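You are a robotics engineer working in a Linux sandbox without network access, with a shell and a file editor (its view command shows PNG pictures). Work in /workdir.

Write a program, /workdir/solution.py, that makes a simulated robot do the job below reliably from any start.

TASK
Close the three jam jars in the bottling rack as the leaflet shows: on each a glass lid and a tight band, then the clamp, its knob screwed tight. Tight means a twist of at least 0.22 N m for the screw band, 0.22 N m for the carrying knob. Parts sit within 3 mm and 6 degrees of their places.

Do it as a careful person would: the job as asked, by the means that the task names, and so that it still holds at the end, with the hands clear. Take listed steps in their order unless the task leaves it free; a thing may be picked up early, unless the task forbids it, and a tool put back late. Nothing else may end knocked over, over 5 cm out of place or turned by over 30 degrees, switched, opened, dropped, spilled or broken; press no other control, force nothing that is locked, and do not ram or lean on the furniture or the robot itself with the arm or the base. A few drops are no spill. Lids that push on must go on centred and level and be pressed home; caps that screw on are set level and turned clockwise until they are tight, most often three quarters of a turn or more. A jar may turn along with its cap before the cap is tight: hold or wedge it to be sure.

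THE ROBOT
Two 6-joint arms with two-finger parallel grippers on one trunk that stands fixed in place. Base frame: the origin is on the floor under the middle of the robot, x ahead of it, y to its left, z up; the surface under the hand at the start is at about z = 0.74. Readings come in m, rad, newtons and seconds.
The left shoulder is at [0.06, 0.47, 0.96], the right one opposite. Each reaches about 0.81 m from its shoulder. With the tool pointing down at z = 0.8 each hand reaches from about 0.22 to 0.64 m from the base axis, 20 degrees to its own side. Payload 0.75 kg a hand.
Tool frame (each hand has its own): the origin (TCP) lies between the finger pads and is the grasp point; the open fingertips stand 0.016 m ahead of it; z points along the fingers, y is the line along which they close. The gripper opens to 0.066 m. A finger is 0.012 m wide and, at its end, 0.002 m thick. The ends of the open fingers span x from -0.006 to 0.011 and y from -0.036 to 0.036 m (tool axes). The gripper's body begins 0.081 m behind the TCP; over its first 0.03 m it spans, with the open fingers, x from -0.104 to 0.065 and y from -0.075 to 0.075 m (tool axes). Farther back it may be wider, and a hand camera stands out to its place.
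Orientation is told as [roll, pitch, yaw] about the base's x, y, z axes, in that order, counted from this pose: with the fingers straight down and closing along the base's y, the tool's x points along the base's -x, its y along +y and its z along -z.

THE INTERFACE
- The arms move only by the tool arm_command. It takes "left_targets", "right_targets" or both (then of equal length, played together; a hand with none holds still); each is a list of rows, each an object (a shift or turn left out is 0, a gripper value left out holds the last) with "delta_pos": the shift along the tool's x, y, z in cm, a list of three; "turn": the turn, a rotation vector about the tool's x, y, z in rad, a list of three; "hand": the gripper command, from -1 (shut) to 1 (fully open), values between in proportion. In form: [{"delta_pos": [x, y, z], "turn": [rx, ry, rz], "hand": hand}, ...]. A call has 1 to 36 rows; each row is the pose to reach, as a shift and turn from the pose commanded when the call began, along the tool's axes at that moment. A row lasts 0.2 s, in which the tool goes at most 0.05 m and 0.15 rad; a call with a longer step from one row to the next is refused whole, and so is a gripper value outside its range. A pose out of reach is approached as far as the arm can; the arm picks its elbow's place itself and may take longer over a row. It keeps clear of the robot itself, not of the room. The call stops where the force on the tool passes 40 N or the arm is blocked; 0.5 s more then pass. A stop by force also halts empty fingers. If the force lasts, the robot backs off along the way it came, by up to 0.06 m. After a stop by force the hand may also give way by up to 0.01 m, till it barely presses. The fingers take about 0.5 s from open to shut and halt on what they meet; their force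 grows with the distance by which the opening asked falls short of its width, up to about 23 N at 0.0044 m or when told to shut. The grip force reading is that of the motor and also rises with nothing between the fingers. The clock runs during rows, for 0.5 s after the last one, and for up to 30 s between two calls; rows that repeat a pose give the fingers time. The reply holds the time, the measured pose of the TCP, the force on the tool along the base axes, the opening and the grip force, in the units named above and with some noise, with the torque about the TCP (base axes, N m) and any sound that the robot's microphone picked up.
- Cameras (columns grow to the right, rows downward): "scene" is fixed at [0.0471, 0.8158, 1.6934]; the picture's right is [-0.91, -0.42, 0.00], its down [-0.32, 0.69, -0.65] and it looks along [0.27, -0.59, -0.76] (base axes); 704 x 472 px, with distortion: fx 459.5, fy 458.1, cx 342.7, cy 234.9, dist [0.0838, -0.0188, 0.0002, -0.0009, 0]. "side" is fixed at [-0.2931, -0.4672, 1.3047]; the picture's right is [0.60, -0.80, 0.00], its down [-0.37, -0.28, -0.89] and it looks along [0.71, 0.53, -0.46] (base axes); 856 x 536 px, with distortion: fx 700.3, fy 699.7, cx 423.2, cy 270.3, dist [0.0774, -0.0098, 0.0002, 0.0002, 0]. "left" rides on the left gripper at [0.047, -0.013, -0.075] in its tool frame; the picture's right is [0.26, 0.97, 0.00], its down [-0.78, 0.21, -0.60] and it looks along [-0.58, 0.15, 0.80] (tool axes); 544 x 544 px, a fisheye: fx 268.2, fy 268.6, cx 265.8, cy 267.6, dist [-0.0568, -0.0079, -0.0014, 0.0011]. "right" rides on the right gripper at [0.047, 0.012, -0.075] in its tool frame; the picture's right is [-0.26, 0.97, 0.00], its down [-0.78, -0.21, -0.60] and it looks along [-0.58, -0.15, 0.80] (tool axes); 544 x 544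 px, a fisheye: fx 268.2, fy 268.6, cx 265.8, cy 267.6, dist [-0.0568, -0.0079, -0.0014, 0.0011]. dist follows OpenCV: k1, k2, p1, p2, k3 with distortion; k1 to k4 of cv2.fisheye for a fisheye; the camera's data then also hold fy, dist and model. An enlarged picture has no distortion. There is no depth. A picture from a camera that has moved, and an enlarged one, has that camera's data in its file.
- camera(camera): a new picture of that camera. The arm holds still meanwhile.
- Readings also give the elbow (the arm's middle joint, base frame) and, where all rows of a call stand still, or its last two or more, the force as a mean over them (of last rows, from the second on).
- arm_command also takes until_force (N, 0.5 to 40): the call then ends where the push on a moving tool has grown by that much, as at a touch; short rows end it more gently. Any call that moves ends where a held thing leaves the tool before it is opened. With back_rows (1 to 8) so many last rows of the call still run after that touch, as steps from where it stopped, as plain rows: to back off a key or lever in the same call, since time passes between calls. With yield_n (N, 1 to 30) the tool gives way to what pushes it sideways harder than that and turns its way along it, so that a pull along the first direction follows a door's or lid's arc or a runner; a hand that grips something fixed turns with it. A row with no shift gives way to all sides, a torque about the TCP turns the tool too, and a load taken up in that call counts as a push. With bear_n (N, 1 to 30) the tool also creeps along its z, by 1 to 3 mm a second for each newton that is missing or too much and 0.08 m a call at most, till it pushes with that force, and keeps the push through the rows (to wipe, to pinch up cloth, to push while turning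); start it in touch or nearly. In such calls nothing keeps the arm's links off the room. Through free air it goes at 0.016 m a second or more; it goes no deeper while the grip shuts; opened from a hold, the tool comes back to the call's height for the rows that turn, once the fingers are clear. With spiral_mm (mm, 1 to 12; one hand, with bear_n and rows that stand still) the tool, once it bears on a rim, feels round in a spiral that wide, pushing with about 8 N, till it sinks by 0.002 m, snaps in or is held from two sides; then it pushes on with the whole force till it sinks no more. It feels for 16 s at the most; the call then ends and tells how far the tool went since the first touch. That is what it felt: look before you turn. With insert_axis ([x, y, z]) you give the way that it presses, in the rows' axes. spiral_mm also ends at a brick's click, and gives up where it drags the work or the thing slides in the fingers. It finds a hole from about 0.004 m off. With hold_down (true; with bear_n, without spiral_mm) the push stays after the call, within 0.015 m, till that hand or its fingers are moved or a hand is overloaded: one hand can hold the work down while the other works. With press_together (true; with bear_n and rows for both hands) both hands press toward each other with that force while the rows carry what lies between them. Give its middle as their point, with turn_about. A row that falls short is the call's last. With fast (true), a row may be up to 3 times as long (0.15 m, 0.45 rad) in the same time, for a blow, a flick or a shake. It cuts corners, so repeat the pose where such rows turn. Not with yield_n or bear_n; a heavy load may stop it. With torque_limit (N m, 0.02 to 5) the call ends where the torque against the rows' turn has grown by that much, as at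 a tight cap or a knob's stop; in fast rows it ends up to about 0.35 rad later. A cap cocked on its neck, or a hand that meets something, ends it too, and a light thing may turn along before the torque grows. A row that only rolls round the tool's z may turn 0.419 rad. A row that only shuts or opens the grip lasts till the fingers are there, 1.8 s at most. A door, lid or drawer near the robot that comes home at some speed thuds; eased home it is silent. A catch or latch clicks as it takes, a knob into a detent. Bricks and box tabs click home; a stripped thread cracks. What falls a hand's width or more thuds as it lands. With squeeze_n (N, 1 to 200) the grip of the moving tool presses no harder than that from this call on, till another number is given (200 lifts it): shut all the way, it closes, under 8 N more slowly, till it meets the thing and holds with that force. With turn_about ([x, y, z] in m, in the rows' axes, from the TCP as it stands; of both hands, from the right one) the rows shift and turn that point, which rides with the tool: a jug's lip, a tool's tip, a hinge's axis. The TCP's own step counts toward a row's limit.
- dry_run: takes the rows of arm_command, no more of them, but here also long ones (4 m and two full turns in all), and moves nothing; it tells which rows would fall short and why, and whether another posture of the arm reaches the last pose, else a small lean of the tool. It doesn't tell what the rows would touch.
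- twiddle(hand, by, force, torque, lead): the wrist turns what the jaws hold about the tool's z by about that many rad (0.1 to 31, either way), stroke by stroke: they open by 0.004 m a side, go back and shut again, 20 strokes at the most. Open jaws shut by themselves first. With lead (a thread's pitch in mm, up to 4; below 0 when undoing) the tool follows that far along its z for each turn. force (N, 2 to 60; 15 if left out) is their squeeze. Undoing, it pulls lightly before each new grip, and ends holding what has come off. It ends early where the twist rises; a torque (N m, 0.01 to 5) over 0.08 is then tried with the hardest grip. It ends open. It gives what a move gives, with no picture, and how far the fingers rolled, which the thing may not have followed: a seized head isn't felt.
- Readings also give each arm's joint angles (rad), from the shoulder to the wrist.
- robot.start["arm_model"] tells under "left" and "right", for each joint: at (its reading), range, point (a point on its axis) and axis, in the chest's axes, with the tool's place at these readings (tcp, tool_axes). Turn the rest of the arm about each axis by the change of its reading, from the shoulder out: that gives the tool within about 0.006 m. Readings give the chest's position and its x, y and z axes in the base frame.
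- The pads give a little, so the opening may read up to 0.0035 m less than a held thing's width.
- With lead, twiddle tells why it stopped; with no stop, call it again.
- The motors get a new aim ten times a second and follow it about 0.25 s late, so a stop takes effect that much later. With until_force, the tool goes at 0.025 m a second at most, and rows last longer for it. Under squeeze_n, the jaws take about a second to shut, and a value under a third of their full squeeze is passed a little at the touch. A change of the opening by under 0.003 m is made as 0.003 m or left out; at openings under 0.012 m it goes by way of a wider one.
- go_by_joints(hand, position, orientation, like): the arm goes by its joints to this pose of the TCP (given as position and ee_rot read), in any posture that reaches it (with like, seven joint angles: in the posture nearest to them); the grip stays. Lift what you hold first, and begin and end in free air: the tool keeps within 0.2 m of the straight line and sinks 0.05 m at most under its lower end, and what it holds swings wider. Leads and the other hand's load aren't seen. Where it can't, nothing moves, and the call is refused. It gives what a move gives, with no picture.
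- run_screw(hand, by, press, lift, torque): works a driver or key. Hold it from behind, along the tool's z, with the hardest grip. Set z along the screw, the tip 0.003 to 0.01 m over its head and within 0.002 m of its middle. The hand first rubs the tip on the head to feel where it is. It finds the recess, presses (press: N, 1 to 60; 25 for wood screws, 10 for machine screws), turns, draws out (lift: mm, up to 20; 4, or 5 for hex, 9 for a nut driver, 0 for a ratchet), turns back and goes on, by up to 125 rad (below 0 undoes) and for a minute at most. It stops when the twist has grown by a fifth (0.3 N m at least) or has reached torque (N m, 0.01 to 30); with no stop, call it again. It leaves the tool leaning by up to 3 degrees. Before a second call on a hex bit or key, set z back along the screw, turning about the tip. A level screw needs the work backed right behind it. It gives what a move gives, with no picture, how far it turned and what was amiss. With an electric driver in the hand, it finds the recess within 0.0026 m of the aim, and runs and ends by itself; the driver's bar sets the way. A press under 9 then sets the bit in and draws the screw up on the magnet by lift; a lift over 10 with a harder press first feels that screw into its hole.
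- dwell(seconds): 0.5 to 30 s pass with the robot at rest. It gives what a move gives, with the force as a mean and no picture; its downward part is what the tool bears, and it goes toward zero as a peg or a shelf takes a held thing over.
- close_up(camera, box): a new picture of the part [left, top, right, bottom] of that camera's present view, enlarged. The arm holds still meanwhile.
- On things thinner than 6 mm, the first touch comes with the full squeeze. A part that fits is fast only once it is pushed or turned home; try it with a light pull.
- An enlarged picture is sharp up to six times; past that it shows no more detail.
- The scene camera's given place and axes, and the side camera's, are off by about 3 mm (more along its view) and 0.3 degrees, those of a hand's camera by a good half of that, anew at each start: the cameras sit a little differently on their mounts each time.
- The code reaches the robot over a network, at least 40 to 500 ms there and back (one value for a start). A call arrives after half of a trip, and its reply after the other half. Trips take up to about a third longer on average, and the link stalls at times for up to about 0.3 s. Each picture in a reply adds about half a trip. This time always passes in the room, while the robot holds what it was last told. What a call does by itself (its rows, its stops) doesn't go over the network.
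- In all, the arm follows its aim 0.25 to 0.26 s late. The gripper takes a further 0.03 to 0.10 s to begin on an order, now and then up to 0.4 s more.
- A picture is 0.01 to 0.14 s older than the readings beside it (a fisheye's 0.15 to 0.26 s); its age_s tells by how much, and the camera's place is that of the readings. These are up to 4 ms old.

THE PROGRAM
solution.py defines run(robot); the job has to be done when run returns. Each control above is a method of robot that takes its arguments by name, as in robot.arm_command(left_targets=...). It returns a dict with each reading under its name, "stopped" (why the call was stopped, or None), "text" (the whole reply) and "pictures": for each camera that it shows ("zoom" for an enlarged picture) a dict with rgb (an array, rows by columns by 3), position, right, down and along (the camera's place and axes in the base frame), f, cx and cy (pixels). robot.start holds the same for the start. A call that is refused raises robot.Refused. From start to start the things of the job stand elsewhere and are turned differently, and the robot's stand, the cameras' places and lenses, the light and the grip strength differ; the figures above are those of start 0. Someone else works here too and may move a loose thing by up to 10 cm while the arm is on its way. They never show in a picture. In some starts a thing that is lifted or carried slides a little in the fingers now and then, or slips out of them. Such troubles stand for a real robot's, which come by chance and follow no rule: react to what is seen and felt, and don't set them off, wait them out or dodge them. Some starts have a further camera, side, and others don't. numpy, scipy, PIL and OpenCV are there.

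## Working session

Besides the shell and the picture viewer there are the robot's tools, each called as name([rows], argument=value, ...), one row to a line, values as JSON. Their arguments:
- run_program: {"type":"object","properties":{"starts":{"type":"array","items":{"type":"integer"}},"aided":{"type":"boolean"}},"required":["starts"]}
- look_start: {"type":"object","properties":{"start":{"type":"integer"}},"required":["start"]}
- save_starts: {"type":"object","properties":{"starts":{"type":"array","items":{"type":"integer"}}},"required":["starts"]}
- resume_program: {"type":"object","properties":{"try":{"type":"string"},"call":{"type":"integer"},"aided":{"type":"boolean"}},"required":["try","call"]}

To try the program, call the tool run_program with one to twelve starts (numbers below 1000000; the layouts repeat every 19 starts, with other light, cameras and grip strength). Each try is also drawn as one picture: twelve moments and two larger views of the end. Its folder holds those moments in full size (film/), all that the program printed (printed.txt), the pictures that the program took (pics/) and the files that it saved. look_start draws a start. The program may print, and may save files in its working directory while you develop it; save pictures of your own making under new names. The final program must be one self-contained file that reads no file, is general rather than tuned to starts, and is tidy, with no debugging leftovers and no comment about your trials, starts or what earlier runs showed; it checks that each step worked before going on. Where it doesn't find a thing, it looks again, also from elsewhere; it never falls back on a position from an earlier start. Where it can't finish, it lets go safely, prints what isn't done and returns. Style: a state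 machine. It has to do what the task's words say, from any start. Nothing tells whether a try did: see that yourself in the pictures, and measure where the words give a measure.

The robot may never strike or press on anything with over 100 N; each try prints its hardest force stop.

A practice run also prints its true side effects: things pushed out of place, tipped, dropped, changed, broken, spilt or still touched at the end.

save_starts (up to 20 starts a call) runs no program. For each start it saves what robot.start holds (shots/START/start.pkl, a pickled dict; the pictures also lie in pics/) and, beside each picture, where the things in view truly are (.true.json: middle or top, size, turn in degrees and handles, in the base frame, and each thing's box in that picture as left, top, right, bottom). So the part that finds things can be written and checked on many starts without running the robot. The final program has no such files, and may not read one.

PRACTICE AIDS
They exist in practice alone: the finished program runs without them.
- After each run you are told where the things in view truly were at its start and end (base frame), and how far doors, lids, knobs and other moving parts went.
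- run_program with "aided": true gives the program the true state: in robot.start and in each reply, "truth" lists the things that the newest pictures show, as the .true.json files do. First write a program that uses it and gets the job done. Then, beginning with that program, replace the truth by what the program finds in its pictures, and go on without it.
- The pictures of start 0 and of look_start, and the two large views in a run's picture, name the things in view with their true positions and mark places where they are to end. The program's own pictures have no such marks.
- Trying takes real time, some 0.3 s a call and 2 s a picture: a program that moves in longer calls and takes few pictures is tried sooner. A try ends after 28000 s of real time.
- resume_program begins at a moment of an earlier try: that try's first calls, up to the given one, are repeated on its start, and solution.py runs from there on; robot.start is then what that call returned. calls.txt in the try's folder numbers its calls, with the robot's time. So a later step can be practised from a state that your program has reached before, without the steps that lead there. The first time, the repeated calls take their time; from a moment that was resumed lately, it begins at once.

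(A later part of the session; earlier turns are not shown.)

```bash
cd /workdir; python3 -c "
import pickle, numpy as np, json, glob
for s in range(19):
    d=pickle.load(open(f'shots/{s}/start.pkl','rb'))
    th={}
    for f in glob.glob(f'shots/{s}/pics/*.true.json'):
        for t in json.load(open(f))['things']:
            th[(t['name'],tuple(t['centre']))]=t
    print('==',s, list(d['pictures']), d['left_position'], d['right_position'], d['chest position'], d['chest axes'][0], d['arm_model']['left']['point'][1], d['arm_model']['right']['point'][1])
    for c in ('scene','side'):
        if c in d['pictures']:
            p=d['pictures'][c]; print('  ',c,p['position'],p['along'],p['f'],p['rgb'].shape)
    for k in sorted(th):
        t=th[k]; print('   ',t['name'],t['centre'],t['size'],t['yaw'],t['tilt'],t['foot_top_z'], {a:b for a,b in t.items() if a not in ('name','centre','size','yaw','tilt','foot_top_z','box')})
"
```

```text
== 0 ['scene', 'right', 'left', 'side'] [0.337, 0.7069, 1.0574] [0.3166, -0.1589, 1.0805] [0.0, -0.0001, 0.96] [1.0, -0.0002, 0.0] [0.06, 0.47, 0.0] [0.06, -0.47, 0.0]
   scene [0.0471 0.8158 1.6934] [ 0.2735 -0.5905 -0.7593] 459.5 (472, 704, 3)
   side [-0.2931 -0.4672  1.3047] [ 0.7097  0.5345 -0.4589] 700.3 (536, 856, 3)
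    bottling rack [0.495, 0.0, 0.814] [0.2, 0.2, 0.124] -90.0 0 [0.752, 0.876] {}
    carrying knob [0.357, -0.171, 0.757] [0.036, 0.036, 0.034] -166.0 0 [0.74, 0.774] {}
    glass lid [0.377, 0.277, 0.755] [0.043, 0.043, 0.014] -9.0 39 [0.734, 0.775] {}
    glass lid [0.537, 0.152, 0.759] [0.043, 0.043, 0.014] 76.0 0 [0.752, 0.766] {}
    glass lid [0.693, 0.294, 0.755] [0.043, 0.043, 0.014] 69.0 38 [0.732, 0.777] {}
    plum jam jar [0.352, 0.191, 0.782] [0.05, 0.058, 0.074] 23.0 16 [0.739, 0.824] {}
    plum jam jar [0.503, 0.268, 0.789] [0.05, 0.058, 0.074] 141.0 0 [0.752, 0.826] {}
    plum jam jar [0.644, 0.095, 0.789] [0.05, 0.058, 0.074] 172.0 0 [0.752, 0.826] {}
    preserving board [0.535, 0.0, 0.746] [0.62, 0.3, 0.012] -90.0 0 [0.74, 0.752] {}
    screw band [0.346, -0.278, 0.75] [0.052, 0.052, 0.02] 73.0 0 [0.74, 0.76] {}
    screw band [0.438, -0.224, 0.762] [0.052, 0.052, 0.02] 98.0 0 [0.752, 0.772] {}
    screw band [0.526, -0.169, 0.762] [0.052, 0.052, 0.02] 136.0 0 [0.752, 0.772] {}
    three-armed clamp [0.66, -0.244, 0.76] [0.129, 0.114, 0.016] 87.0 0 [0.752, 0.768] {}
== 1 ['scene', 'right', 'left', 'side'] [0.3219, 0.149, 1.0676] [0.3996, -0.1225, 0.9682] [0.0, 0.0, 0.9598] [1.0, -0.0002, 0.0] [0.06, 0.47, 0.0] [0.06, -0.47, 0.0]
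   scene [0.8922 0.5485 1.4562] [-0.4321 -0.5672 -0.7011] 493.0 (472, 704, 3)
   side [0.1264 0.8092 1.125 ] [ 0.3362 -0.8894 -0.3097] 661.4 (536, 856, 3)
    bottling rack [0.495, 0.0, 0.814] [0.2, 0.2, 0.124] -90.0 0 [0.752, 0.876] {}
    carrying knob [0.371, -0.262, 0.757] [0.036, 0.036, 0.034] 141.0 0 [0.74, 0.774] {}
    glass lid [0.355, 0.296, 0.747] [0.043, 0.043, 0.014] -129.0 0 [0.74, 0.754] {}
    glass lid [0.359, 0.154, 0.747] [0.043, 0.043, 0.014] 55.0 0 [0.74, 0.754] {}
    glass lid [0.635, 0.327, 0.75] [0.043, 0.043, 0.014] -147.0 11 [0.737, 0.762] {}
    plum jam jar [0.459, 0.258, 0.789] [0.05, 0.058, 0.074] -129.0 0 [0.752, 0.826] {}
    plum jam jar [0.549, 0.252, 0.789] [0.05, 0.058, 0.074] 135.0 0 [0.752, 0.826] {}
    plum jam jar [0.62, 0.165, 0.789] [0.05, 0.058, 0.074] -90.0 0 [0.752, 0.826] {}
    preserving board [0.535, 0.0, 0.746] [0.62, 0.3, 0.012] -90.0 0 [0.74, 0.752] {}
    screw band [0.333, -0.17, 0.75] [0.052, 0.052, 0.02] -161.0 0 [0.74, 0.76] {}
    screw band [0.449, -0.151, 0.762] [0.052, 0.052, 0.02] 9.0 0 [0.752, 0.772] {}
    screw band [0.458, -0.319, 0.759] [0.052, 0.052, 0.02] 16.0 23 [0.737, 0.781] {}
    three-armed clamp [0.618, -0.2, 0.76] [0.129, 0.114, 0.016] -90.0 0 [0.752, 0.768] {}
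== 2 ['scene', 'right', 'left', 'side'] [0.3906, 0.2915, 1.0125] [0.3437, -0.0826, 0.9685] [0.0001, 0.0001, 0.9601] [1.0, 0.0, 0.0] [0.06, 0.47, 0.0] [0.06, -0.47, 0.0]
   scene [0.4143 0.7983 1.449 ] [ 0.0993 -0.7276 -0.6788] 535.6 (472, 704, 3)
   side [ 0.119  -0.6942  1.1052] [ 0.4518  0.8497 -0.2716] 702.6 (536, 856, 3)
    bottling rack [0.495, 0.1, 0.814] [0.2, 0.2, 0.124] -90.0 0 [0.752, 0.876] {}
    carrying knob [0.608, -0.208, 0.769] [0.036, 0.036, 0.034] 104.0 0 [0.752, 0.786] {}
    glass lid [0.336, 0.374, 0.747] [0.043, 0.043, 0.014] 125.0 0 [0.74, 0.754] {}
    glass lid [0.375, 0.28, 0.754] [0.043, 0.043, 0.014] -169.0 32 [0.735, 0.773] {}
    glass lid [0.458, 0.239, 0.759] [0.043, 0.043, 0.014] -12.0 0 [0.752, 0.766] {}
    plum jam jar [0.436, 0.398, 0.789] [0.05, 0.058, 0.074] 2.0 0 [0.752, 0.826] {}
    plum jam jar [0.601, 0.279, 0.789] [0.05, 0.058, 0.074] 158.0 0 [0.752, 0.826] {}
    plum jam jar [0.71, 0.203, 0.783] [0.05, 0.058, 0.074] -14.0 18 [0.738, 0.828] {}
    preserving board [0.535, 0.1, 0.746] [0.62, 0.3, 0.012] -90.0 0 [0.74, 0.752] {}
    screw band [0.331, -0.052, 0.75] [0.052, 0.052, 0.02] -134.0 0 [0.74, 0.76] {}
    screw band [0.332, -0.148, 0.75] [0.052, 0.052, 0.02] 48.0 0 [0.74, 0.76] {}
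    screw band [0.483, -0.125, 0.762] [0.052, 0.052, 0.02] 76.0 0 [0.752, 0.772] {}
    three-armed clamp [0.618, -0.1, 0.76] [0.129, 0.114, 0.016] -90.0 0 [0.752, 0.768] {}
== 3 ['scene', 'right', 'left', 'side'] [0.3376, 0.2477, 1.0772] [0.2863, -0.0446, 1.0442] [-0.0001, 0.0, 0.96] [1.0, -0.0002, 0.0] [0.06, 0.47, 0.0] [0.06, -0.47, 0.0]
   scene [ 0.2827 -0.9259  1.6525] [ 0.1511  0.7811 -0.6058] 632.8 (472, 704, 3)
   side [-0.0726  1.1912  1.308 ] [ 0.4088 -0.8422 -0.3517] 709.8 (536, 856, 3)
    bottling rack [0.495, 0.1, 0.814] [0.2, 0.2, 0.124] -90.0 0 [0.752, 0.876] {}
    carrying knob [0.48, -0.036, 0.769] [0.036, 0.036, 0.034] 5.0 0 [0.752, 0.786] {}
    glass lid [0.338, 0.373, 0.747] [0.043, 0.043, 0.014] -22.0 0 [0.74, 0.754] {}
    glass lid [0.427, 0.406, 0.759] [0.043, 0.043, 0.014] 164.0 0 [0.752, 0.766] {}
    glass lid [0.622, 0.294, 0.759] [0.043, 0.043, 0.014] -21.0 0 [0.752, 0.766] {}
    plum jam jar [0.626, 0.405, 0.789] [0.05, 0.058, 0.074] -173.0 0 [0.752, 0.826] {}
    plum jam jar [0.681, 0.221, 0.789] [0.05, 0.058, 0.074] 108.0 0 [0.752, 0.826] {}
    plum jam jar [0.713, 0.373, 0.782] [0.05, 0.058, 0.074] 108.0 19 [0.735, 0.83] {}
    preserving board [0.535, 0.1, 0.746] [0.62, 0.3, 0.012] -90.0 0 [0.74, 0.752] {}
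    screw band [0.347, -0.078, 0.75] [0.052, 0.052, 0.02] 98.0 0 [0.74, 0.76] {}
    screw band [0.383, -0.201, 0.757] [0.052, 0.052, 0.02] 170.0 18 [0.737, 0.778] {}
    screw band [0.515, -0.165, 0.762] [0.052, 0.052, 0.02] -90.0 0 [0.752, 0.772] {}
    three-armed clamp [0.618, -0.1, 0.76] [0.129, 0.114, 0.016] -90.0 0 [0.752, 0.768] {}
== 4 ['scene', 'right', 'left', 'side'] [0.369, 0.1968, 1.0176] [0.3413, -0.0942, 1.0399] [0.0, -0.0001, 0.9598] [1.0, -0.0002, 0.0] [0.06, 0.47, 0.0] [0.06, -0.47, 0.0]
   scene [ 0.2516 -0.5842  1.5345] [ 0.2828  0.6134 -0.7374] 510.7 (472, 704, 3)
   side [0.0632 0.7045 1.1003] [ 0.5151 -0.7956 -0.3189] 709.8 (536, 856, 3)
    bottling rack [0.495, 0.0, 0.814] [0.2, 0.2, 0.124] -90.0 0 [0.752, 0.876] {}
    carrying knob [0.355, 0.111, 0.757] [0.036, 0.036, 0.034] 104.0 0 [0.74, 0.774] {}
    glass lid [0.348, 0.179, 0.747] [0.043, 0.043, 0.014] -9.0 0 [0.74, 0.754] {}
    glass lid [0.363, 0.246, 0.747] [0.043, 0.043, 0.014] 128.0 0 [0.74, 0.754] {}
    glass lid [0.423, 0.15, 0.759] [0.043, 0.043, 0.014] 96.0 0 [0.752, 0.766] {}
    plum jam jar [0.505, 0.179, 0.789] [0.05, 0.058, 0.074] 21.0 0 [0.752, 0.826] {}
    plum jam jar [0.524, 0.265, 0.789] [0.05, 0.058, 0.074] 176.0 0 [0.752, 0.826] {}
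    plum jam jar [0.653, 0.174, 0.789] [0.05, 0.058, 0.074] -1.0 0 [0.752, 0.826] {}
    preserving board [0.535, 0.0, 0.746] [0.62, 0.3, 0.012] -90.0 0 [0.74, 0.752] {}
    screw band [0.335, -0.133, 0.75] [0.052, 0.052, 0.02] 142.0 0 [0.74, 0.76] {}
    screw band [0.349, -0.25, 0.75] [0.052, 0.052, 0.02] 1.0 0 [0.74, 0.76] {}
    screw band [0.445, -0.28, 0.762] [0.052, 0.052, 0.02] 30.0 0 [0.752, 0.772] {}
    three-armed clamp [0.587, -0.275, 0.76] [0.129, 0.114, 0.016] -10.0 0 [0.752, 0.768] {}
== 5 ['scene', 'right', 'left', 'side'] [0.2854, 0.7548, 1.0183] [0.349, -0.0545, 0.9675] [0.0, 0.0002, 0.9601] [1.0, 0.0, 0.0] [0.06, 0.47, 0.0] [0.06, -0.47, 0.0]
   scene [0.0051 0.7414 1.6692] [ 0.3584 -0.4667 -0.8085] 434.4 (472, 704, 3)
   side [ 0.258  -0.9928  1.3829] [ 0.21    0.8767 -0.4328] 709.8 (536, 856, 3)
    bottling rack [0.495, 0.1, 0.814] [0.2, 0.2, 0.124] -90.0 0 [0.752, 0.876] {}
    carrying knob [0.386, -0.227, 0.757] [0.036, 0.036, 0.034] 155.0 0 [0.74, 0.774] {}
    chocolate chimney [0.458, -0.108, 0.552] [0.03, 0.026, 0.04] -90.0 0 [0.532, 0.572] {}
    glass lid [0.368, 0.412, 0.75] [0.043, 0.043, 0.014] -42.0 11 [0.737, 0.762] {}
    glass lid [0.462, 0.421, 0.754] [0.043, 0.043, 0.014] 141.0 31 [0.732, 0.775] {}
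    glass lid [0.692, 0.384, 0.755] [0.043, 0.043, 0.014] -115.0 41 [0.73, 0.779] {}
    peppermint stick [0.46, -0.185, 0.567] [0.012, 0.012, 0.07] -90.0 0 [0.532, 0.602] {}
    plum jam jar [0.35, 0.303, 0.781] [0.05, 0.058, 0.074] 143.0 13 [0.737, 0.826] {}
    plum jam jar [0.59, 0.389, 0.789] [0.05, 0.058, 0.074] 104.0 0 [0.752, 0.826] {}
    plum jam jar [0.725, 0.223, 0.781] [0.05, 0.058, 0.074] 92.0 53 [0.729, 0.833] {}
    pointed tree half [0.39, -0.168, 0.579] [0.066, 0.007, 0.094] -90.0 0 [0.532, 0.626] {}
    preserving board [0.535, 0.1, 0.746] [0.62, 0.3, 0.012] -90.0 0 [0.74, 0.752] {}
    screw band [0.34, -0.062, 0.75] [0.052, 0.052, 0.02] -39.0 0 [0.74, 0.76] {}
    screw band [0.455, -0.134, 0.762] [0.052, 0.052, 0.02] 68.0 0 [0.752, 0.772] {}
    screw band [0.464, -0.219, 0.759] [0.052, 0.052, 0.02] -163.0 23 [0.737, 0.781] {}
    three-armed clamp [0.594, -0.112, 0.76] [0.129, 0.114, 0.016] -66.0 0 [0.752, 0.768] {}
== 6 ['scene', 'right', 'left', 'side'] [0.3681, 0.1995, 1.0319] [0.3487, -0.0574, 0.9676] [0.0001, 0.0001, 0.9602] [1.0, 0.0, 0.0] [0.06, 0.47, 0.0] [0.06, -0.47, 0.0]
   scene [0.372  0.7489 1.4212] [ 0.1598 -0.7333 -0.6608] 494.0 (472, 704, 3)
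   side [ 0.3317 -0.7061  1.2297] [ 0.208   0.8723 -0.4424] 644.6 (536, 856, 3)
    bottling rack [0.495, 0.05, 0.814] [0.2, 0.2, 0.124] -90.0 0 [0.752, 0.876] {}
    carrying knob [0.404, 0.211, 0.769] [0.036, 0.036, 0.034] -48.0 0 [0.752, 0.786] {}
    glass lid [0.343, 0.339, 0.747] [0.043, 0.043, 0.014] 153.0 0 [0.74, 0.754] {}
    glass lid [0.442, 0.369, 0.754] [0.043, 0.043, 0.014] -104.0 37 [0.734, 0.775] {}
    glass lid [0.515, 0.268, 0.759] [0.043, 0.043, 0.014] 39.0 0 [0.752, 0.766] {}
    plum jam jar [0.591, 0.234, 0.789] [0.05, 0.058, 0.074] 1.0 0 [0.752, 0.826] {}
    plum jam jar [0.6, 0.337, 0.789] [0.05, 0.058, 0.074] -48.0 0 [0.752, 0.826] {}
    plum jam jar [0.744, 0.209, 0.765] [0.05, 0.058, 0.074] 94.0 90 [0.727, 0.803] {}
    preserving board [0.535, 0.05, 0.746] [0.62, 0.3, 0.012] -90.0 0 [0.74, 0.752] {}
    screw band [0.33, -0.18, 0.75] [0.052, 0.052, 0.02] 156.0 0 [0.74, 0.76] {}
    screw band [0.331, -0.097, 0.75] [0.052, 0.052, 0.02] 159.0 0 [0.74, 0.76] {}
    screw band [0.503, -0.219, 0.762] [0.052, 0.052, 0.02] 57.0 0 [0.752, 0.772] {}
    three-armed clamp [0.618, -0.15, 0.76] [0.129, 0.114, 0.016] -90.0 0 [0.752, 0.768] {}
== 7 ['scene', 'right', 'left', 'side'] [0.3151, 0.1606, 1.0806] [0.3468, -0.0703, 0.9936] [-0.0001, -0.0002, 0.96] [1.0, 0.0, 0.0] [0.06, 0.47, 0.0] [0.06, -0.47, 0.0]
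   scene [0.08   0.7352 1.3697] [ 0.4572 -0.6769 -0.5768] 613.2 (472, 704, 3)
   side [ 0.0485 -0.6608  1.1661] [ 0.4502  0.8186 -0.3568] 709.8 (536, 856, 3)
    bottling rack [0.495, 0.1, 0.814] [0.2, 0.2, 0.124] -90.0 0 [0.752, 0.876] {}
    carrying knob [0.357, -0.019, 0.757] [0.036, 0.036, 0.034] -172.0 0 [0.74, 0.774] {}
    glass lid [0.494, 0.369, 0.759] [0.043, 0.043, 0.014] -11.0 0 [0.752, 0.766] {}
    glass lid [0.572, 0.384, 0.759] [0.043, 0.043, 0.014] -115.0 0 [0.752, 0.766] {}
    glass lid [0.652, 0.269, 0.759] [0.043, 0.043, 0.014] 105.0 0 [0.752, 0.766] {}
    plum jam jar [0.313, 0.285, 0.765] [0.05, 0.058, 0.074] 173.0 90 [0.74, 0.79] {}
    plum jam jar [0.46, 0.265, 0.789] [0.05, 0.058, 0.074] 73.0 0 [0.752, 0.826] {}
    plum jam jar [0.65, 0.193, 0.789] [0.05, 0.058, 0.074] -10.0 0 [0.752, 0.826] {}
    preserving board [0.535, 0.1, 0.746] [0.62, 0.3, 0.012] -90.0 0 [0.74, 0.752] {}
    screw band [0.371, -0.123, 0.758] [0.052, 0.052, 0.02] 170.0 19 [0.739, 0.777] {}
    screw band [0.436, -0.219, 0.759] [0.052, 0.052, 0.02] 99.0 22 [0.739, 0.779] {}
    screw band [0.516, -0.22, 0.759] [0.052, 0.052, 0.02] 137.0 21 [0.736, 0.781] {}
    three-armed clamp [0.618, -0.1, 0.76] [0.129, 0.114, 0.016] -90.0 0 [0.752, 0.768] {}
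== 8 ['scene', 'right', 'left', 'side'] [0.3325, 0.1212, 1.0007] [0.3274, -0.1348, 1.0533] [-0.0001, 0.0, 0.96] [1.0, -0.0002, 0.0] [0.06, 0.47, 0.0] [0.06, -0.47, 0.0]
   scene [ 0.2158 -0.7005  1.4229] [ 0.32    0.7113 -0.6258] 554.3 (472, 704, 3)
   side [0.1372 0.7758 1.2137] [ 0.3972 -0.8122 -0.4273] 611.9 (536, 856, 3)
    bottling rack [0.495, 0.0, 0.814] [0.2, 0.2, 0.124] -90.0 0 [0.752, 0.876] {}
    carrying knob [0.477, -0.163, 0.769] [0.036, 0.036, 0.034] -47.0 0 [0.752, 0.786] {}
    glass lid [0.35, 0.309, 0.747] [0.043, 0.043, 0.014] -109.0 0 [0.74, 0.754] {}
    glass lid [0.446, 0.253, 0.759] [0.043, 0.043, 0.014] -134.0 0 [0.752, 0.766] {}
    glass lid [0.452, 0.138, 0.759] [0.043, 0.043, 0.014] -16.0 0 [0.752, 0.766] {}
    plum jam jar [0.342, 0.145, 0.777] [0.05, 0.058, 0.074] 160.0 0 [0.74, 0.814] {}
    plum jam jar [0.633, 0.296, 0.789] [0.05, 0.058, 0.074] -153.0 0 [0.752, 0.826] {}
    plum jam jar [0.665, 0.141, 0.789] [0.05, 0.058, 0.074] 164.0 0 [0.752, 0.826] {}
    preserving board [0.535, 0.0, 0.746] [0.62, 0.3, 0.012] -90.0 0 [0.74, 0.752] {}
    screw band [0.331, -0.112, 0.75] [0.052, 0.052, 0.02] -111.0 0 [0.74, 0.76] {}
    screw band [0.405, -0.22, 0.762] [0.052, 0.052, 0.02] 113.0 0 [0.752, 0.772] {}
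    screw band [0.433, -0.307, 0.762] [0.052, 0.052, 0.02] 54.0 0 [0.752, 0.772] {}
    three-armed clamp [0.646, -0.211, 0.76] [0.129, 0.114, 0.016] 10.0 0 [0.752, 0.768] {}
== 9 ['scene', 'right', 'left', 'side'] [0.4568, 0.2995, 1.0093] [0.348, -0.0632, 0.9681] [0.0, 0.0, 0.96] [1.0, -0.0002, 0.0] [0.06, 0.47, 0.0] [0.06, -0.47, 0.0]
   scene [0.4277 0.8751 1.3493] [ 0.062  -0.8123 -0.5799] 560.5 (472, 704, 3)
   side [ 0.1188 -0.6567  1.1466] [ 0.418   0.8477 -0.3266] 681.1 (536, 856, 3)
    bottling rack [0.495, 0.1, 0.814] [0.2, 0.2, 0.124] -90.0 0 [0.752, 0.876] {}
    carrying knob [0.345, -0.134, 0.757] [0.036, 0.036, 0.034] -177.0 0 [0.74, 0.774] {}
    gingerbread wall [0.48, 0.345, 0.564] [0.091, 0.007, 0.064] -90.0 0 [0.532, 0.596] {}
    glass lid [0.4, 0.336, 0.759] [0.043, 0.043, 0.014] -1.0 0 [0.752, 0.766] {}
    glass lid [0.457, 0.421, 0.754] [0.043, 0.043, 0.014] 110.0 31 [0.734, 0.773] {}
    glass lid [0.582, 0.359, 0.759] [0.043, 0.043, 0.014] 3.0 0 [0.752, 0.766] {}
    plum jam jar [0.478, 0.331, 0.789] [0.05, 0.058, 0.074] 173.0 0 [0.752, 0.826] {}
    plum jam jar [0.664, 0.364, 0.789] [0.05, 0.058, 0.074] 134.0 0 [0.752, 0.826] {}
    plum jam jar [0.745, 0.225, 0.765] [0.05, 0.058, 0.074] 160.0 90 [0.74, 0.79] {}
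    preserving board [0.535, 0.1, 0.746] [0.62, 0.3, 0.012] -90.0 0 [0.74, 0.752] {}
    screw band [0.413, -0.194, 0.762] [0.052, 0.052, 0.02] -68.0 0 [0.752, 0.772] {}
    screw band [0.432, -0.081, 0.762] [0.052, 0.052, 0.02] 32.0 0 [0.752, 0.772] {}
    screw band [0.515, -0.165, 0.762] [0.052, 0.052, 0.02] -90.0 0 [0.752, 0.772] {}
    three-armed clamp [0.618, -0.1, 0.76] [0.129, 0.114, 0.016] -90.0 0 [0.752, 0.768] {}
== 10 ['scene', 'right', 'left', 'side'] [0.3923, 0.1447, 0.9685] [0.3739, -0.1871, 0.9963] [0.0, -0.0001, 0.9601] [1.0, 0.0, 0.0] [0.06, 0.47, 0.0] [0.06, -0.47, 0.0]
   scene [0.2082 0.5142 1.5856] [ 0.2352 -0.6    -0.7646] 582.6 (472, 704, 3)
   side [ 0.2092 -0.8705  1.1173] [ 0.2235  0.9224 -0.3151] 695.3 (536, 856, 3)
    bottling rack [0.495, -0.05, 0.814] [0.2, 0.2, 0.124] -90.0 0 [0.752, 0.876] {}
    carrying knob [0.512, -0.29, 0.769] [0.036, 0.036, 0.034] 149.0 0 [0.752, 0.786] {}
    glass lid [0.539, 0.162, 0.759] [0.043, 0.043, 0.014] -87.0 0 [0.752, 0.766] {}
    glass lid [0.626, 0.205, 0.759] [0.043, 0.043, 0.014] -77.0 0 [0.752, 0.766] {}
    glass lid [0.646, 0.092, 0.759] [0.043, 0.043, 0.014] -88.0 0 [0.752, 0.766] {}
    plum jam jar [0.333, 0.146, 0.777] [0.05, 0.058, 0.074] 66.0 0 [0.74, 0.814] {}
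    plum jam jar [0.537, 0.249, 0.789] [0.05, 0.058, 0.074] 126.0 0 [0.752, 0.826] {}
    plum jam jar [0.552, 0.091, 0.789] [0.05, 0.058, 0.074] 96.0 0 [0.752, 0.826] {}
    preserving board [0.535, -0.05, 0.746] [0.62, 0.3, 0.012] -90.0 0 [0.74, 0.752] {}
    screw band [0.33, -0.246, 0.75] [0.052, 0.052, 0.02] -144.0 0 [0.74, 0.76] {}
    screw band [0.353, -0.328, 0.75] [0.052, 0.052, 0.02] -101.0 0 [0.74, 0.76] {}
    screw band [0.429, -0.247, 0.762] [0.052, 0.052, 0.02] -95.0 0 [0.752, 0.772] {}
    three-armed clamp [0.618, -0.25, 0.76] [0.129, 0.114, 0.016] -90.0 0 [0.752, 0.768] {}
== 11 ['scene', 'right', 'left', 'side'] [0.3637, 0.2071, 1.0141] [0.3305, -0.1277, 1.0133] [0.0001, -0.0, 0.9599] [1.0, -0.0002, 0.0] [0.06, 0.47, 0.0] [0.06, -0.47, 0.0]
   scene [ 0.0588 -0.8663  1.625 ] [ 0.3571  0.7008 -0.6175] 632.8 (472, 704, 3)
   side [0.3409 0.8852 1.1554] [ 0.191  -0.9159 -0.3531] 709.8 (536, 856, 3)
    bottling rack [0.495, 0.05, 0.814] [0.2, 0.2, 0.124] -90.0 0 [0.752, 0.876] {}
    carrying knob [0.406, -0.17, 0.769] [0.036, 0.036, 0.034] 98.0 0 [0.752, 0.786] {}
    glass lid [0.368, 0.302, 0.75] [0.043, 0.043, 0.014] 167.0 11 [0.738, 0.761] {}
    glass lid [0.399, -0.098, 0.759] [0.043, 0.043, 0.014] 54.0 0 [0.752, 0.766] {}
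    glass lid [0.437, 0.318, 0.759] [0.043, 0.043, 0.014] 55.0 0 [0.752, 0.766] {}
    plum jam jar [0.52, 0.21, 0.789] [0.05, 0.058, 0.074] -90.0 0 [0.752, 0.826] {}
    plum jam jar [0.636, 0.351, 0.789] [0.05, 0.058, 0.074] -168.0 0 [0.752, 0.826] {}
    plum jam jar [0.649, 0.21, 0.789] [0.05, 0.058, 0.074] 165.0 0 [0.752, 0.826] {}
    preserving board [0.535, 0.05, 0.746] [0.62, 0.3, 0.012] -90.0 0 [0.74, 0.752] {}
    screw band [0.332, -0.214, 0.75] [0.052, 0.052, 0.02] 16.0 0 [0.74, 0.76] {}
    screw band [0.439, -0.251, 0.762] [0.052, 0.052, 0.02] -165.0 0 [0.752, 0.772] {}
    screw band [0.515, -0.162, 0.762] [0.052, 0.052, 0.02] 1.0 0 [0.752, 0.772] {}
    three-armed clamp [0.639, -0.189, 0.76] [0.129, 0.114, 0.016] 108.0 0 [0.752, 0.768] {}
== 12 ['scene', 'right', 'left', 'side'] [0.4187, 0.7648, 0.986] [0.3099, -0.1716, 1.084] [0.0, -0.0, 0.96] [1.0, -0.0002, 0.0] [0.06, 0.47, 0.0] [0.06, -0.47, 0.0]
   scene [-0.0221  0.7008  1.7571] [ 0.3899 -0.5663 -0.7261] 632.8 (472, 704, 3)
   side [ 0.0646 -0.7308  1.2698] [ 0.4742  0.7487 -0.4633] 636.7 (536, 856, 3)
    bottling rack [0.495, 0.0, 0.814] [0.2, 0.2, 0.124] -90.0 0 [0.752, 0.876] {}
    carrying knob [0.51, -0.23, 0.769] [0.036, 0.036, 0.034] -39.0 0 [0.752, 0.786] {}
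    glass lid [0.368, 0.277, 0.75] [0.043, 0.043, 0.014] 101.0 11 [0.738, 0.761] {}
    glass lid [0.517, 0.192, 0.759] [0.043, 0.043, 0.014] -156.0 0 [0.752, 0.766] {}
    glass lid [0.615, 0.203, 0.759] [0.043, 0.043, 0.014] 14.0 0 [0.752, 0.766] {}
    plum jam jar [0.585, 0.277, 0.789] [0.05, 0.058, 0.074] -10.0 0 [0.752, 0.826] {}
    plum jam jar [0.644, -0.139, 0.789] [0.05, 0.058, 0.074] -161.0 0 [0.752, 0.826] {}
    plum jam jar [0.68, 0.299, 0.789] [0.05, 0.058, 0.074] 101.0 0 [0.752, 0.826] {}
    preserving board [0.535, 0.0, 0.746] [0.62, 0.3, 0.012] -90.0 0 [0.74, 0.752] {}
    screw band [0.356, -0.163, 0.75] [0.052, 0.052, 0.02] -54.0 0 [0.74, 0.76] {}
    screw band [0.392, -0.322, 0.757] [0.052, 0.052, 0.02] 93.0 16 [0.738, 0.776] {}
    screw band [0.47, -0.309, 0.762] [0.052, 0.052, 0.02] 109.0 0 [0.752, 0.772] {}
    three-armed clamp [0.627, -0.263, 0.76] [0.129, 0.114, 0.016] 5.0 0 [0.752, 0.768] {}
== 13 ['scene', 'right', 'left', 'side'] [0.3139, 0.1649, 1.0996] [0.3442, -0.0809, 0.9678] [-0.0001, -0.0003, 0.9601] [1.0, 0.0, 0.0] [0.06, 0.47, 0.0] [0.06, -0.47, 0.0]
   scene [0.0309 0.7967 1.3737] [ 0.4714 -0.6953 -0.5425] 621.7 (472, 704, 3)
   side [ 0.3725 -0.7926  1.1131] [ 0.051   0.9634 -0.263 ] 682.8 (536, 856, 3)
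    bottling rack [0.495, 0.1, 0.814] [0.2, 0.2, 0.124] -90.0 0 [0.752, 0.876] {}
    carrying knob [0.428, -0.044, 0.769] [0.036, 0.036, 0.034] -91.0 0 [0.752, 0.786] {}
    glass lid [0.455, 0.421, 0.753] [0.043, 0.043, 0.014] 1.0 30 [0.737, 0.77] {}
    glass lid [0.457, 0.315, 0.759] [0.043, 0.043, 0.014] 54.0 0 [0.752, 0.766] {}
    glass lid [0.586, 0.265, 0.759] [0.043, 0.043, 0.014] -110.0 0 [0.752, 0.766] {}
    plum jam jar [0.343, 0.361, 0.777] [0.05, 0.058, 0.074] 165.0 0 [0.74, 0.814] {}
    plum jam jar [0.4, 0.244, 0.789] [0.05, 0.058, 0.074] 93.0 0 [0.752, 0.826] {}
    plum jam jar [0.742, 0.224, 0.765] [0.05, 0.058, 0.074] 21.0 90 [0.74, 0.79] {}
    preserving board [0.535, 0.1, 0.746] [0.62, 0.3, 0.012] -90.0 0 [0.74, 0.752] {}
    screw band [0.333, -0.08, 0.75] [0.052, 0.052, 0.02] -107.0 0 [0.74, 0.76] {}
    screw band [0.369, -0.184, 0.757] [0.052, 0.052, 0.02] 142.0 18 [0.737, 0.778] {}
    screw band [0.507, -0.148, 0.762] [0.052, 0.052, 0.02] 112.0 0 [0.752, 0.772] {}
    three-armed clamp [0.64, -0.147, 0.76] [0.129, 0.114, 0.016] 45.0 0 [0.752, 0.768] {}
== 14 ['scene', 'right', 'left', 'side'] [0.3368, 0.2495, 1.0986] [0.2802, -0.0752, 1.0537] [-0.0, -0.0001, 0.96] [1.0, 0.0, 0.0] [0.06, 0.47, 0.0] [0.06, -0.47, 0.0]
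   scene [0.1122 0.7641 1.4477] [ 0.3413 -0.6691 -0.6602] 545.2 (472, 704, 3)
   side [ 0.2436 -0.6968  1.2749] [ 0.2023  0.8534 -0.4805] 643.3 (536, 856, 3)
    bottling rack [0.495, 0.1, 0.814] [0.2, 0.2, 0.124] -90.0 0 [0.752, 0.876] {}
    carrying knob [0.5, -0.126, 0.769] [0.036, 0.036, 0.034] 149.0 0 [0.752, 0.786] {}
    glass lid [0.36, 0.399, 0.747] [0.043, 0.043, 0.014] -12.0 0 [0.74, 0.754] {}
    glass lid [0.456, 0.419, 0.754] [0.043, 0.043, 0.014] 178.0 35 [0.736, 0.773] {}
    glass lid [0.518, 0.315, 0.759] [0.043, 0.043, 0.014] 126.0 0 [0.752, 0.766] {}
    plum jam jar [0.339, 0.302, 0.777] [0.05, 0.058, 0.074] -90.0 0 [0.74, 0.814] {}
    plum jam jar [0.649, 0.359, 0.789] [0.05, 0.058, 0.074] -120.0 0 [0.752, 0.826] {}
    plum jam jar [0.71, 0.221, 0.783] [0.05, 0.058, 0.074] 91.0 17 [0.739, 0.827] {}
    preserving board [0.535, 0.1, 0.746] [0.62, 0.3, 0.012] -90.0 0 [0.74, 0.752] {}
    screw band [0.35, -0.192, 0.75] [0.052, 0.052, 0.02] -131.0 0 [0.74, 0.76] {}
    screw band [0.356, -0.089, 0.75] [0.052, 0.052, 0.02] -142.0 0 [0.74, 0.76] {}
    screw band [0.43, -0.15, 0.762] [0.052, 0.052, 0.02] -90.0 0 [0.752, 0.772] {}
    three-armed clamp [0.645, -0.106, 0.76] [0.129, 0.114, 0.016] -170.0 0 [0.752, 0.768] {}
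== 15 ['scene', 'right', 'left', 'side'] [0.3188, 0.1542, 1.0183] [0.3643, -0.2048, 1.0123] [-0.0, -0.0, 0.9599] [1.0, -0.0002, 0.0] [0.06, 0.47, 0.0] [0.06, -0.47, 0.0]
   scene [ 0.07   -0.6774  1.9257] [ 0.2565  0.5021 -0.8259] 632.8 (472, 704, 3)
   side [ 0.1147 -0.8321  1.085 ] [ 0.3606  0.8909 -0.2761] 709.8 (536, 856, 3)
    bottling rack [0.495, 0.0, 0.814] [0.2, 0.2, 0.124] -90.0 0 [0.752, 0.876] {}
    carrying knob [0.39, -0.241, 0.769] [0.036, 0.036, 0.034] 138.0 0 [0.752, 0.786] {}
    glass lid [0.352, 0.177, 0.747] [0.043, 0.043, 0.014] 127.0 0 [0.74, 0.754] {}
    glass lid [0.599, 0.242, 0.759] [0.043, 0.043, 0.014] 139.0 0 [0.752, 0.766] {}
    glass lid [0.657, 0.094, 0.759] [0.043, 0.043, 0.014] -73.0 0 [0.752, 0.766] {}
    plum jam jar [0.35, 0.244, 0.782] [0.05, 0.058, 0.074] 86.0 14 [0.736, 0.827] {}
    plum jam jar [0.524, 0.168, 0.789] [0.05, 0.058, 0.074] 7.0 0 [0.752, 0.826] {}
    plum jam jar [0.753, 0.316, 0.765] [0.05, 0.058, 0.074] 66.0 90 [0.727, 0.802] {}
    preserving board [0.535, 0.0, 0.746] [0.62, 0.3, 0.012] -90.0 0 [0.74, 0.752] {}
    screw band [0.341, -0.144, 0.75] [0.052, 0.052, 0.02] -123.0 0 [0.74, 0.76] {}
    screw band [0.37, -0.321, 0.756] [0.052, 0.052, 0.02] -161.0 14 [0.738, 0.774] {}
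    screw band [0.509, -0.239, 0.762] [0.052, 0.052, 0.02] -89.0 0 [0.752, 0.772] {}
    three-armed clamp [0.648, -0.183, 0.76] [0.129, 0.114, 0.016] 92.0 0 [0.752, 0.768] {}
== 16 ['scene', 'right', 'left', 'side'] [0.3307, 0.1269, 1.0355] [0.3973, -0.1283, 0.9686] [0.0001, 0.0001, 0.9599] [1.0, -0.0002, 0.0] [0.06, 0.47, 0.0] [0.06, -0.47, 0.0]
   scene [ 0.1579 -1.0399  1.5727] [ 0.2191  0.8034 -0.5536] 632.8 (472, 704, 3)
   side [0.0341 0.7494 1.249 ] [ 0.4109 -0.7989 -0.4392] 709.8 (536, 856, 3)
    bottling rack [0.495, 0.0, 0.814] [0.2, 0.2, 0.124] -90.0 0 [0.752, 0.876] {}
    carrying knob [0.355, -0.182, 0.757] [0.036, 0.036, 0.034] 88.0 0 [0.74, 0.774] {}
    glass lid [0.352, 0.115, 0.747] [0.043, 0.043, 0.014] 68.0 0 [0.74, 0.754] {}
    glass lid [0.416, 0.318, 0.755] [0.043, 0.043, 0.014] 178.0 38 [0.735, 0.774] {}
    glass lid [0.61, 0.321, 0.754] [0.043, 0.043, 0.014] -8.0 31 [0.735, 0.772] {}
    peppermint stick [0.46, -0.285, 0.567] [0.012, 0.012, 0.07] -90.0 0 [0.532, 0.602] {}
    plum jam jar [0.342, 0.281, 0.777] [0.05, 0.058, 0.074] 76.0 0 [0.74, 0.814] {}
    plum jam jar [0.444, 0.226, 0.789] [0.05, 0.058, 0.074] 87.0 0 [0.752, 0.826] {}
    plum jam jar [0.626, 0.188, 0.789] [0.05, 0.058, 0.074] -103.0 0 [0.752, 0.826] {}
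    pointed tree half [0.39, -0.268, 0.579] [0.066, 0.007, 0.094] -90.0 0 [0.532, 0.626] {}
    preserving board [0.535, 0.0, 0.746] [0.62, 0.3, 0.012] -90.0 0 [0.74, 0.752] {}
    screw band [0.35, -0.251, 0.75] [0.052, 0.052, 0.02] -131.0 0 [0.74, 0.76] {}
    screw band [0.451, -0.259, 0.762] [0.052, 0.052, 0.02] -58.0 0 [0.752, 0.772] {}
    screw band [0.473, -0.145, 0.762] [0.052, 0.052, 0.02] -164.0 0 [0.752, 0.772] {}
    three-armed clamp [0.636, -0.265, 0.76] [0.129, 0.114, 0.016] -81.0 0 [0.752, 0.768] {}
== 17 ['scene', 'right', 'left', 'side'] [0.3063, 0.1787, 1.0839] [0.3456, -0.0753, 1.009] [0.0, -0.0001, 0.96] [1.0, 0.0, 0.0] [0.06, 0.47, 0.0] [0.06, -0.47, 0.0]
   scene [0.2524 0.7998 1.4288] [ 0.2084 -0.7232 -0.6585] 524.7 (472, 704, 3)
   side [ 0.3246 -0.7339  1.0764] [ 0.1585  0.9546 -0.2522] 669.2 (536, 856, 3)
    bottling rack [0.495, 0.1, 0.814] [0.2, 0.2, 0.124] -90.0 0 [0.752, 0.876] {}
    carrying knob [0.471, -0.119, 0.769] [0.036, 0.036, 0.034] -40.0 0 [0.752, 0.786] {}
    glass lid [0.441, 0.302, 0.759] [0.043, 0.043, 0.014] -87.0 0 [0.752, 0.766] {}
    glass lid [0.452, 0.427, 0.75] [0.043, 0.043, 0.014] 107.0 11 [0.738, 0.762] {}
    glass lid [0.53, 0.268, 0.759] [0.043, 0.043, 0.014] -45.0 0 [0.752, 0.766] {}
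    plum jam jar [0.356, 0.357, 0.777] [0.05, 0.058, 0.074] -144.0 0 [0.74, 0.814] {}
    plum jam jar [0.622, 0.355, 0.789] [0.05, 0.058, 0.074] -33.0 0 [0.752, 0.826] {}
    plum jam jar [0.681, 0.226, 0.789] [0.05, 0.058, 0.074] 90.0 0 [0.752, 0.826] {}
    preserving board [0.535, 0.1, 0.746] [0.62, 0.3, 0.012] -90.0 0 [0.74, 0.752] {}
    screw band [0.355, -0.101, 0.75] [0.052, 0.052, 0.02] 7.0 0 [0.74, 0.76] {}
    screw band [0.358, -0.194, 0.75] [0.052, 0.052, 0.02] -71.0 0 [0.74, 0.76] {}
    screw band [0.491, -0.197, 0.762] [0.052, 0.052, 0.02] 83.0 0 [0.752, 0.772] {}
    three-armed clamp [0.618, -0.1, 0.76] [0.129, 0.114, 0.016] -90.0 0 [0.752, 0.768] {}
== 18 ['scene', 'right', 'left', 'side'] [0.3266, 0.1362, 0.9991] [0.33, -0.1291, 1.0066] [-0.0002, -0.0, 0.96] [1.0, -0.0002, 0.0] [0.06, 0.47, 0.0] [0.06, -0.47, 0.0]
   scene [ 0.008  -1.0533  1.5552] [ 0.3056  0.7814 -0.5441] 632.8 (472, 704, 3)
   side [0.3216 0.8088 1.1226] [ 0.0961 -0.9554 -0.2793] 679.8 (536, 856, 3)
    bottling rack [0.495, -0.05, 0.814] [0.2, 0.2, 0.124] -90.0 0 [0.752, 0.876] {}
    carrying knob [0.508, -0.306, 0.769] [0.036, 0.036, 0.034] -19.0 0 [0.752, 0.786] {}
    glass lid [0.36, 0.095, 0.747] [0.043, 0.043, 0.014] -21.0 0 [0.74, 0.754] {}
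    glass lid [0.54, 0.163, 0.759] [0.043, 0.043, 0.014] -6.0 0 [0.752, 0.766] {}
    glass lid [0.693, 0.249, 0.755] [0.043, 0.043, 0.014] -144.0 38 [0.731, 0.778] {}
    plum jam jar [0.355, 0.236, 0.777] [0.05, 0.058, 0.074] -87.0 0 [0.74, 0.814] {}
    plum jam jar [0.445, 0.244, 0.789] [0.05, 0.058, 0.074] -81.0 0 [0.752, 0.826] {}
    plum jam jar [0.661, 0.149, 0.789] [0.05, 0.058, 0.074] -105.0 0 [0.752, 0.826] {}
    preserving board [0.535, -0.05, 0.746] [0.62, 0.3, 0.012] -90.0 0 [0.74, 0.752] {}
    screw band [0.396, -0.366, 0.757] [0.052, 0.052, 0.02] 98.0 18 [0.737, 0.778] {}
    screw band [0.43, -0.21, 0.762] [0.052, 0.052, 0.02] -90.0 0 [0.752, 0.772] {}
    screw band [0.5, -0.24, 0.762] [0.052, 0.052, 0.02] -178.0 0 [0.752, 0.772] {}
    three-armed clamp [0.618, -0.25, 0.76] [0.129, 0.114, 0.016] -90.0 0 [0.752, 0.768] {}
```

```bash
cd /workdir; cat > solution.py <<'EOF'
import numpy as np, time
from PIL import Image
def run(robot):
    print([a for a in dir(robot) if not a.startswith('_')])
    r = robot.arm_command(right_targets=[{"delta_pos":[0,-4*i,0]} for i in range(1,9)])
    print(r['text']); print(r.keys(), r['pictures'].keys())
    for name,cam,box in [('leaf','side',[490,90,790,310]),('leaf1','side',[500,95,650,200]),('leaf2','side',[625,105,780,215]),('leaf3','side',[490,165,660,280]),('leaf4','side',[600,190,750,300]),
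        ('rack','side',[410,235,570,365]),('jar','side',[280,265,370,340]),('band','side',[570,320,660,410]),('clamp','side',[650,285,750,355]),('knob','side',[515,380,580,432]),('lid','side',[395,255,455,300]),
        ('rack_s','scene',[275,160,365,235]),('jar_s','scene',[235,180,305,250])]:
        r = robot.close_up(camera=cam, box=box)
        p = r['pictures']['zoom']
        print(name, r['text'][:300], {k:v for k,v in p.items() if k!='rgb'}, p['rgb'].shape)
        Image.fromarray(p['rgb']).save(f'z_{name}.png')
EOF
```

```text
(no output)
```

run_program(starts=[0], aided=true)

```text
start 0: the program ran to its end; ended at 9 s after 14 calls; force stops 0; side effects: none; picture: runs/002_start0/film.png
truly, at the start (base frame, m): plum jam jar middle [0.352, 0.191, 0.782], turned 23.0 degrees; glass lid middle [0.693, 0.294, 0.755], turned 69.0 degrees; plum jam jar middle [0.644, 0.095, 0.789], turned 172.0 degrees; glass lid middle [0.537, 0.152, 0.759], turned 76.0 degrees; plum jam jar middle [0.503, 0.268, 0.789], turned 141.0 degrees; glass lid middle [0.377, 0.277, 0.755], turned -9.0 degrees; three-armed clamp middle [0.66, -0.244, 0.76], turned 87.0 degrees; screw band middle [0.438, -0.224, 0.762], turned 98.0 degrees; screw band middle [0.346, -0.278, 0.75], turned 73.0 degrees; screw band middle [0.526, -0.169, 0.762], turned 136.0 degrees; carrying knob middle [0.357, -0.171, 0.757], turned -166.0 degrees; bottling rack middle [0.495, 0.0, 0.814], turned -90.0 degrees; preserving board middle [0.535, 0.0, 0.746], turned -90.0 degrees
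truly, at the end (base frame, m): plum jam jar middle [0.352, 0.191, 0.782], turned 23.0 degrees; glass lid middle [0.693, 0.294, 0.755], turned 69.0 degrees; plum jam jar middle [0.644, 0.095, 0.789], turned 172.0 degrees; glass lid middle [0.537, 0.152, 0.759], turned 76.0 degrees; plum jam jar middle [0.503, 0.268, 0.789], turned 141.0 degrees; glass lid middle [0.377, 0.277, 0.755], turned -9.0 degrees; three-armed clamp middle [0.66, -0.244, 0.76], turned 87.0 degrees; screw band middle [0.438, -0.224, 0.762], turned 98.0 degrees; screw band middle [0.346, -0.278, 0.75], turned 73.0 degrees; screw band middle [0.526, -0.169, 0.762], turned 136.0 degrees; carrying knob middle [0.357, -0.171, 0.757], turned -166.0 degrees
'f': 3432.4, 'cx': -790.9, 'cy': 391.5, 'age_s': 0.136} (537, 856, 3)
rack 4.13 times; it has an f, cx and cy of its own {'position': array([-0.2931, -0.4672,  1.3047]), 'right': array([ 0.6016, -0.7988,  0.    ]), 'down': array([-0.3666, -0.2761, -0.8885]), 'along': array([ 0.7097,  0.5345, -0.4589]), 'f': 2891.6, 'cx': 153.1, 'cy': 145.9, 'age_s': 0.121} (537, 856, 3)
jar 7.16 times; it has an f, cx and cy of its own {'position': array([-0.2931, -0.4672,  1.3047]), 'right': array([ 0.6016, -0.7988,  0.    ]), 'down': array([-0.3666, -0.2761, -0.8885]), 'along': array([ 0.7097,  0.5345, -0.4589]), 'f': 5014.9, 'cx': 1129.1, 'cy': 37.7, 'age_s': 0.108} (537, 856, 3)
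band 5.99 times; it has an f, cx and cy of its own {'position': array([-0.2931, -0.4672,  1.3047]), 'right': array([ 0.6016, -0.7988,  0.    ]), 'down': array([-0.3666, -0.2761, -0.8885]), 'along': array([ 0.7097,  0.5345, -0.4589]), 'f': 4191.8, 'cx': -710.9, 'cy': -295.0, 'age_s': 0.116} (537, 856, 3)
clamp 7.72 times; it has an f, cx and cy of its own {'position': array([-0.2931, -0.4672,  1.3047]), 'right': array([ 0.6016, -0.7988,  0.    ]), 'down': array([-0.3666, -0.2761, -0.8885]), 'along': array([ 0.7097,  0.5345, -0.4589]), 'f': 5407.3, 'cx': -1681.1, 'cy': -111.9, 'age_s': 0.127} (537, 856, 3)
knob 10.35 times; it has an f, cx and cy of its own {'position': array([-0.2931, -0.4672,  1.3047]), 'right': array([ 0.6016, -0.7988,  0.    ]), 'down': array([-0.3666, -0.2761, -0.8885]), 'along': array([ 0.7097,  0.5345, -0.4589]), 'f': 7251.4, 'cx': -851.9, 'cy': -1130.5, 'age_s': 0.124} (537, 856, 3)
lid 11.92 times; it has an f, cx and cy of its own {'position': array([-0.2931, -0.4672,  1.3047]), 'right': array([ 0.6016, -0.7988,  0.    ]), 'down': array([-0.3666, -0.2761, -0.8885]), 'along': array([ 0.7097,  0.5345, -0.4589]), 'f': 8346.2, 'cx': 406.4, 'cy': 182.0, 'age_s': 0.135} (537, 856, 3)
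rack_s 6.31 times; it has an f, cx and cy of its own {'position': array([0.0471, 0.8158, 1.6934]), 'right': array([-0.9074, -0.4203,  0.    ]), 'down': array([-0.3191,  0.6889, -0.6508]), 'along': array([ 0.2735, -0.5905, -0.7593]), 'f': 2899.5, 'cx': 494.6, 'cy': 473.0, 'age_s': 0.109} (474, 704, 3)
jar_s 6.75 times; it has an f, cx and cy of its own {'position': array([0.0471, 0.8158, 1.6934]), 'right': array([-0.9074, -0.4203,  0.    ]), 'down': array([-0.3191,  0.6889, -0.6508]), 'along': array([ 0.2735, -0.5905, -0.7593]), 'f': 3102.9, 'cx': 840.5, 'cy': 371.2, 'age_s': 0.117} (474, 704, 3)
```

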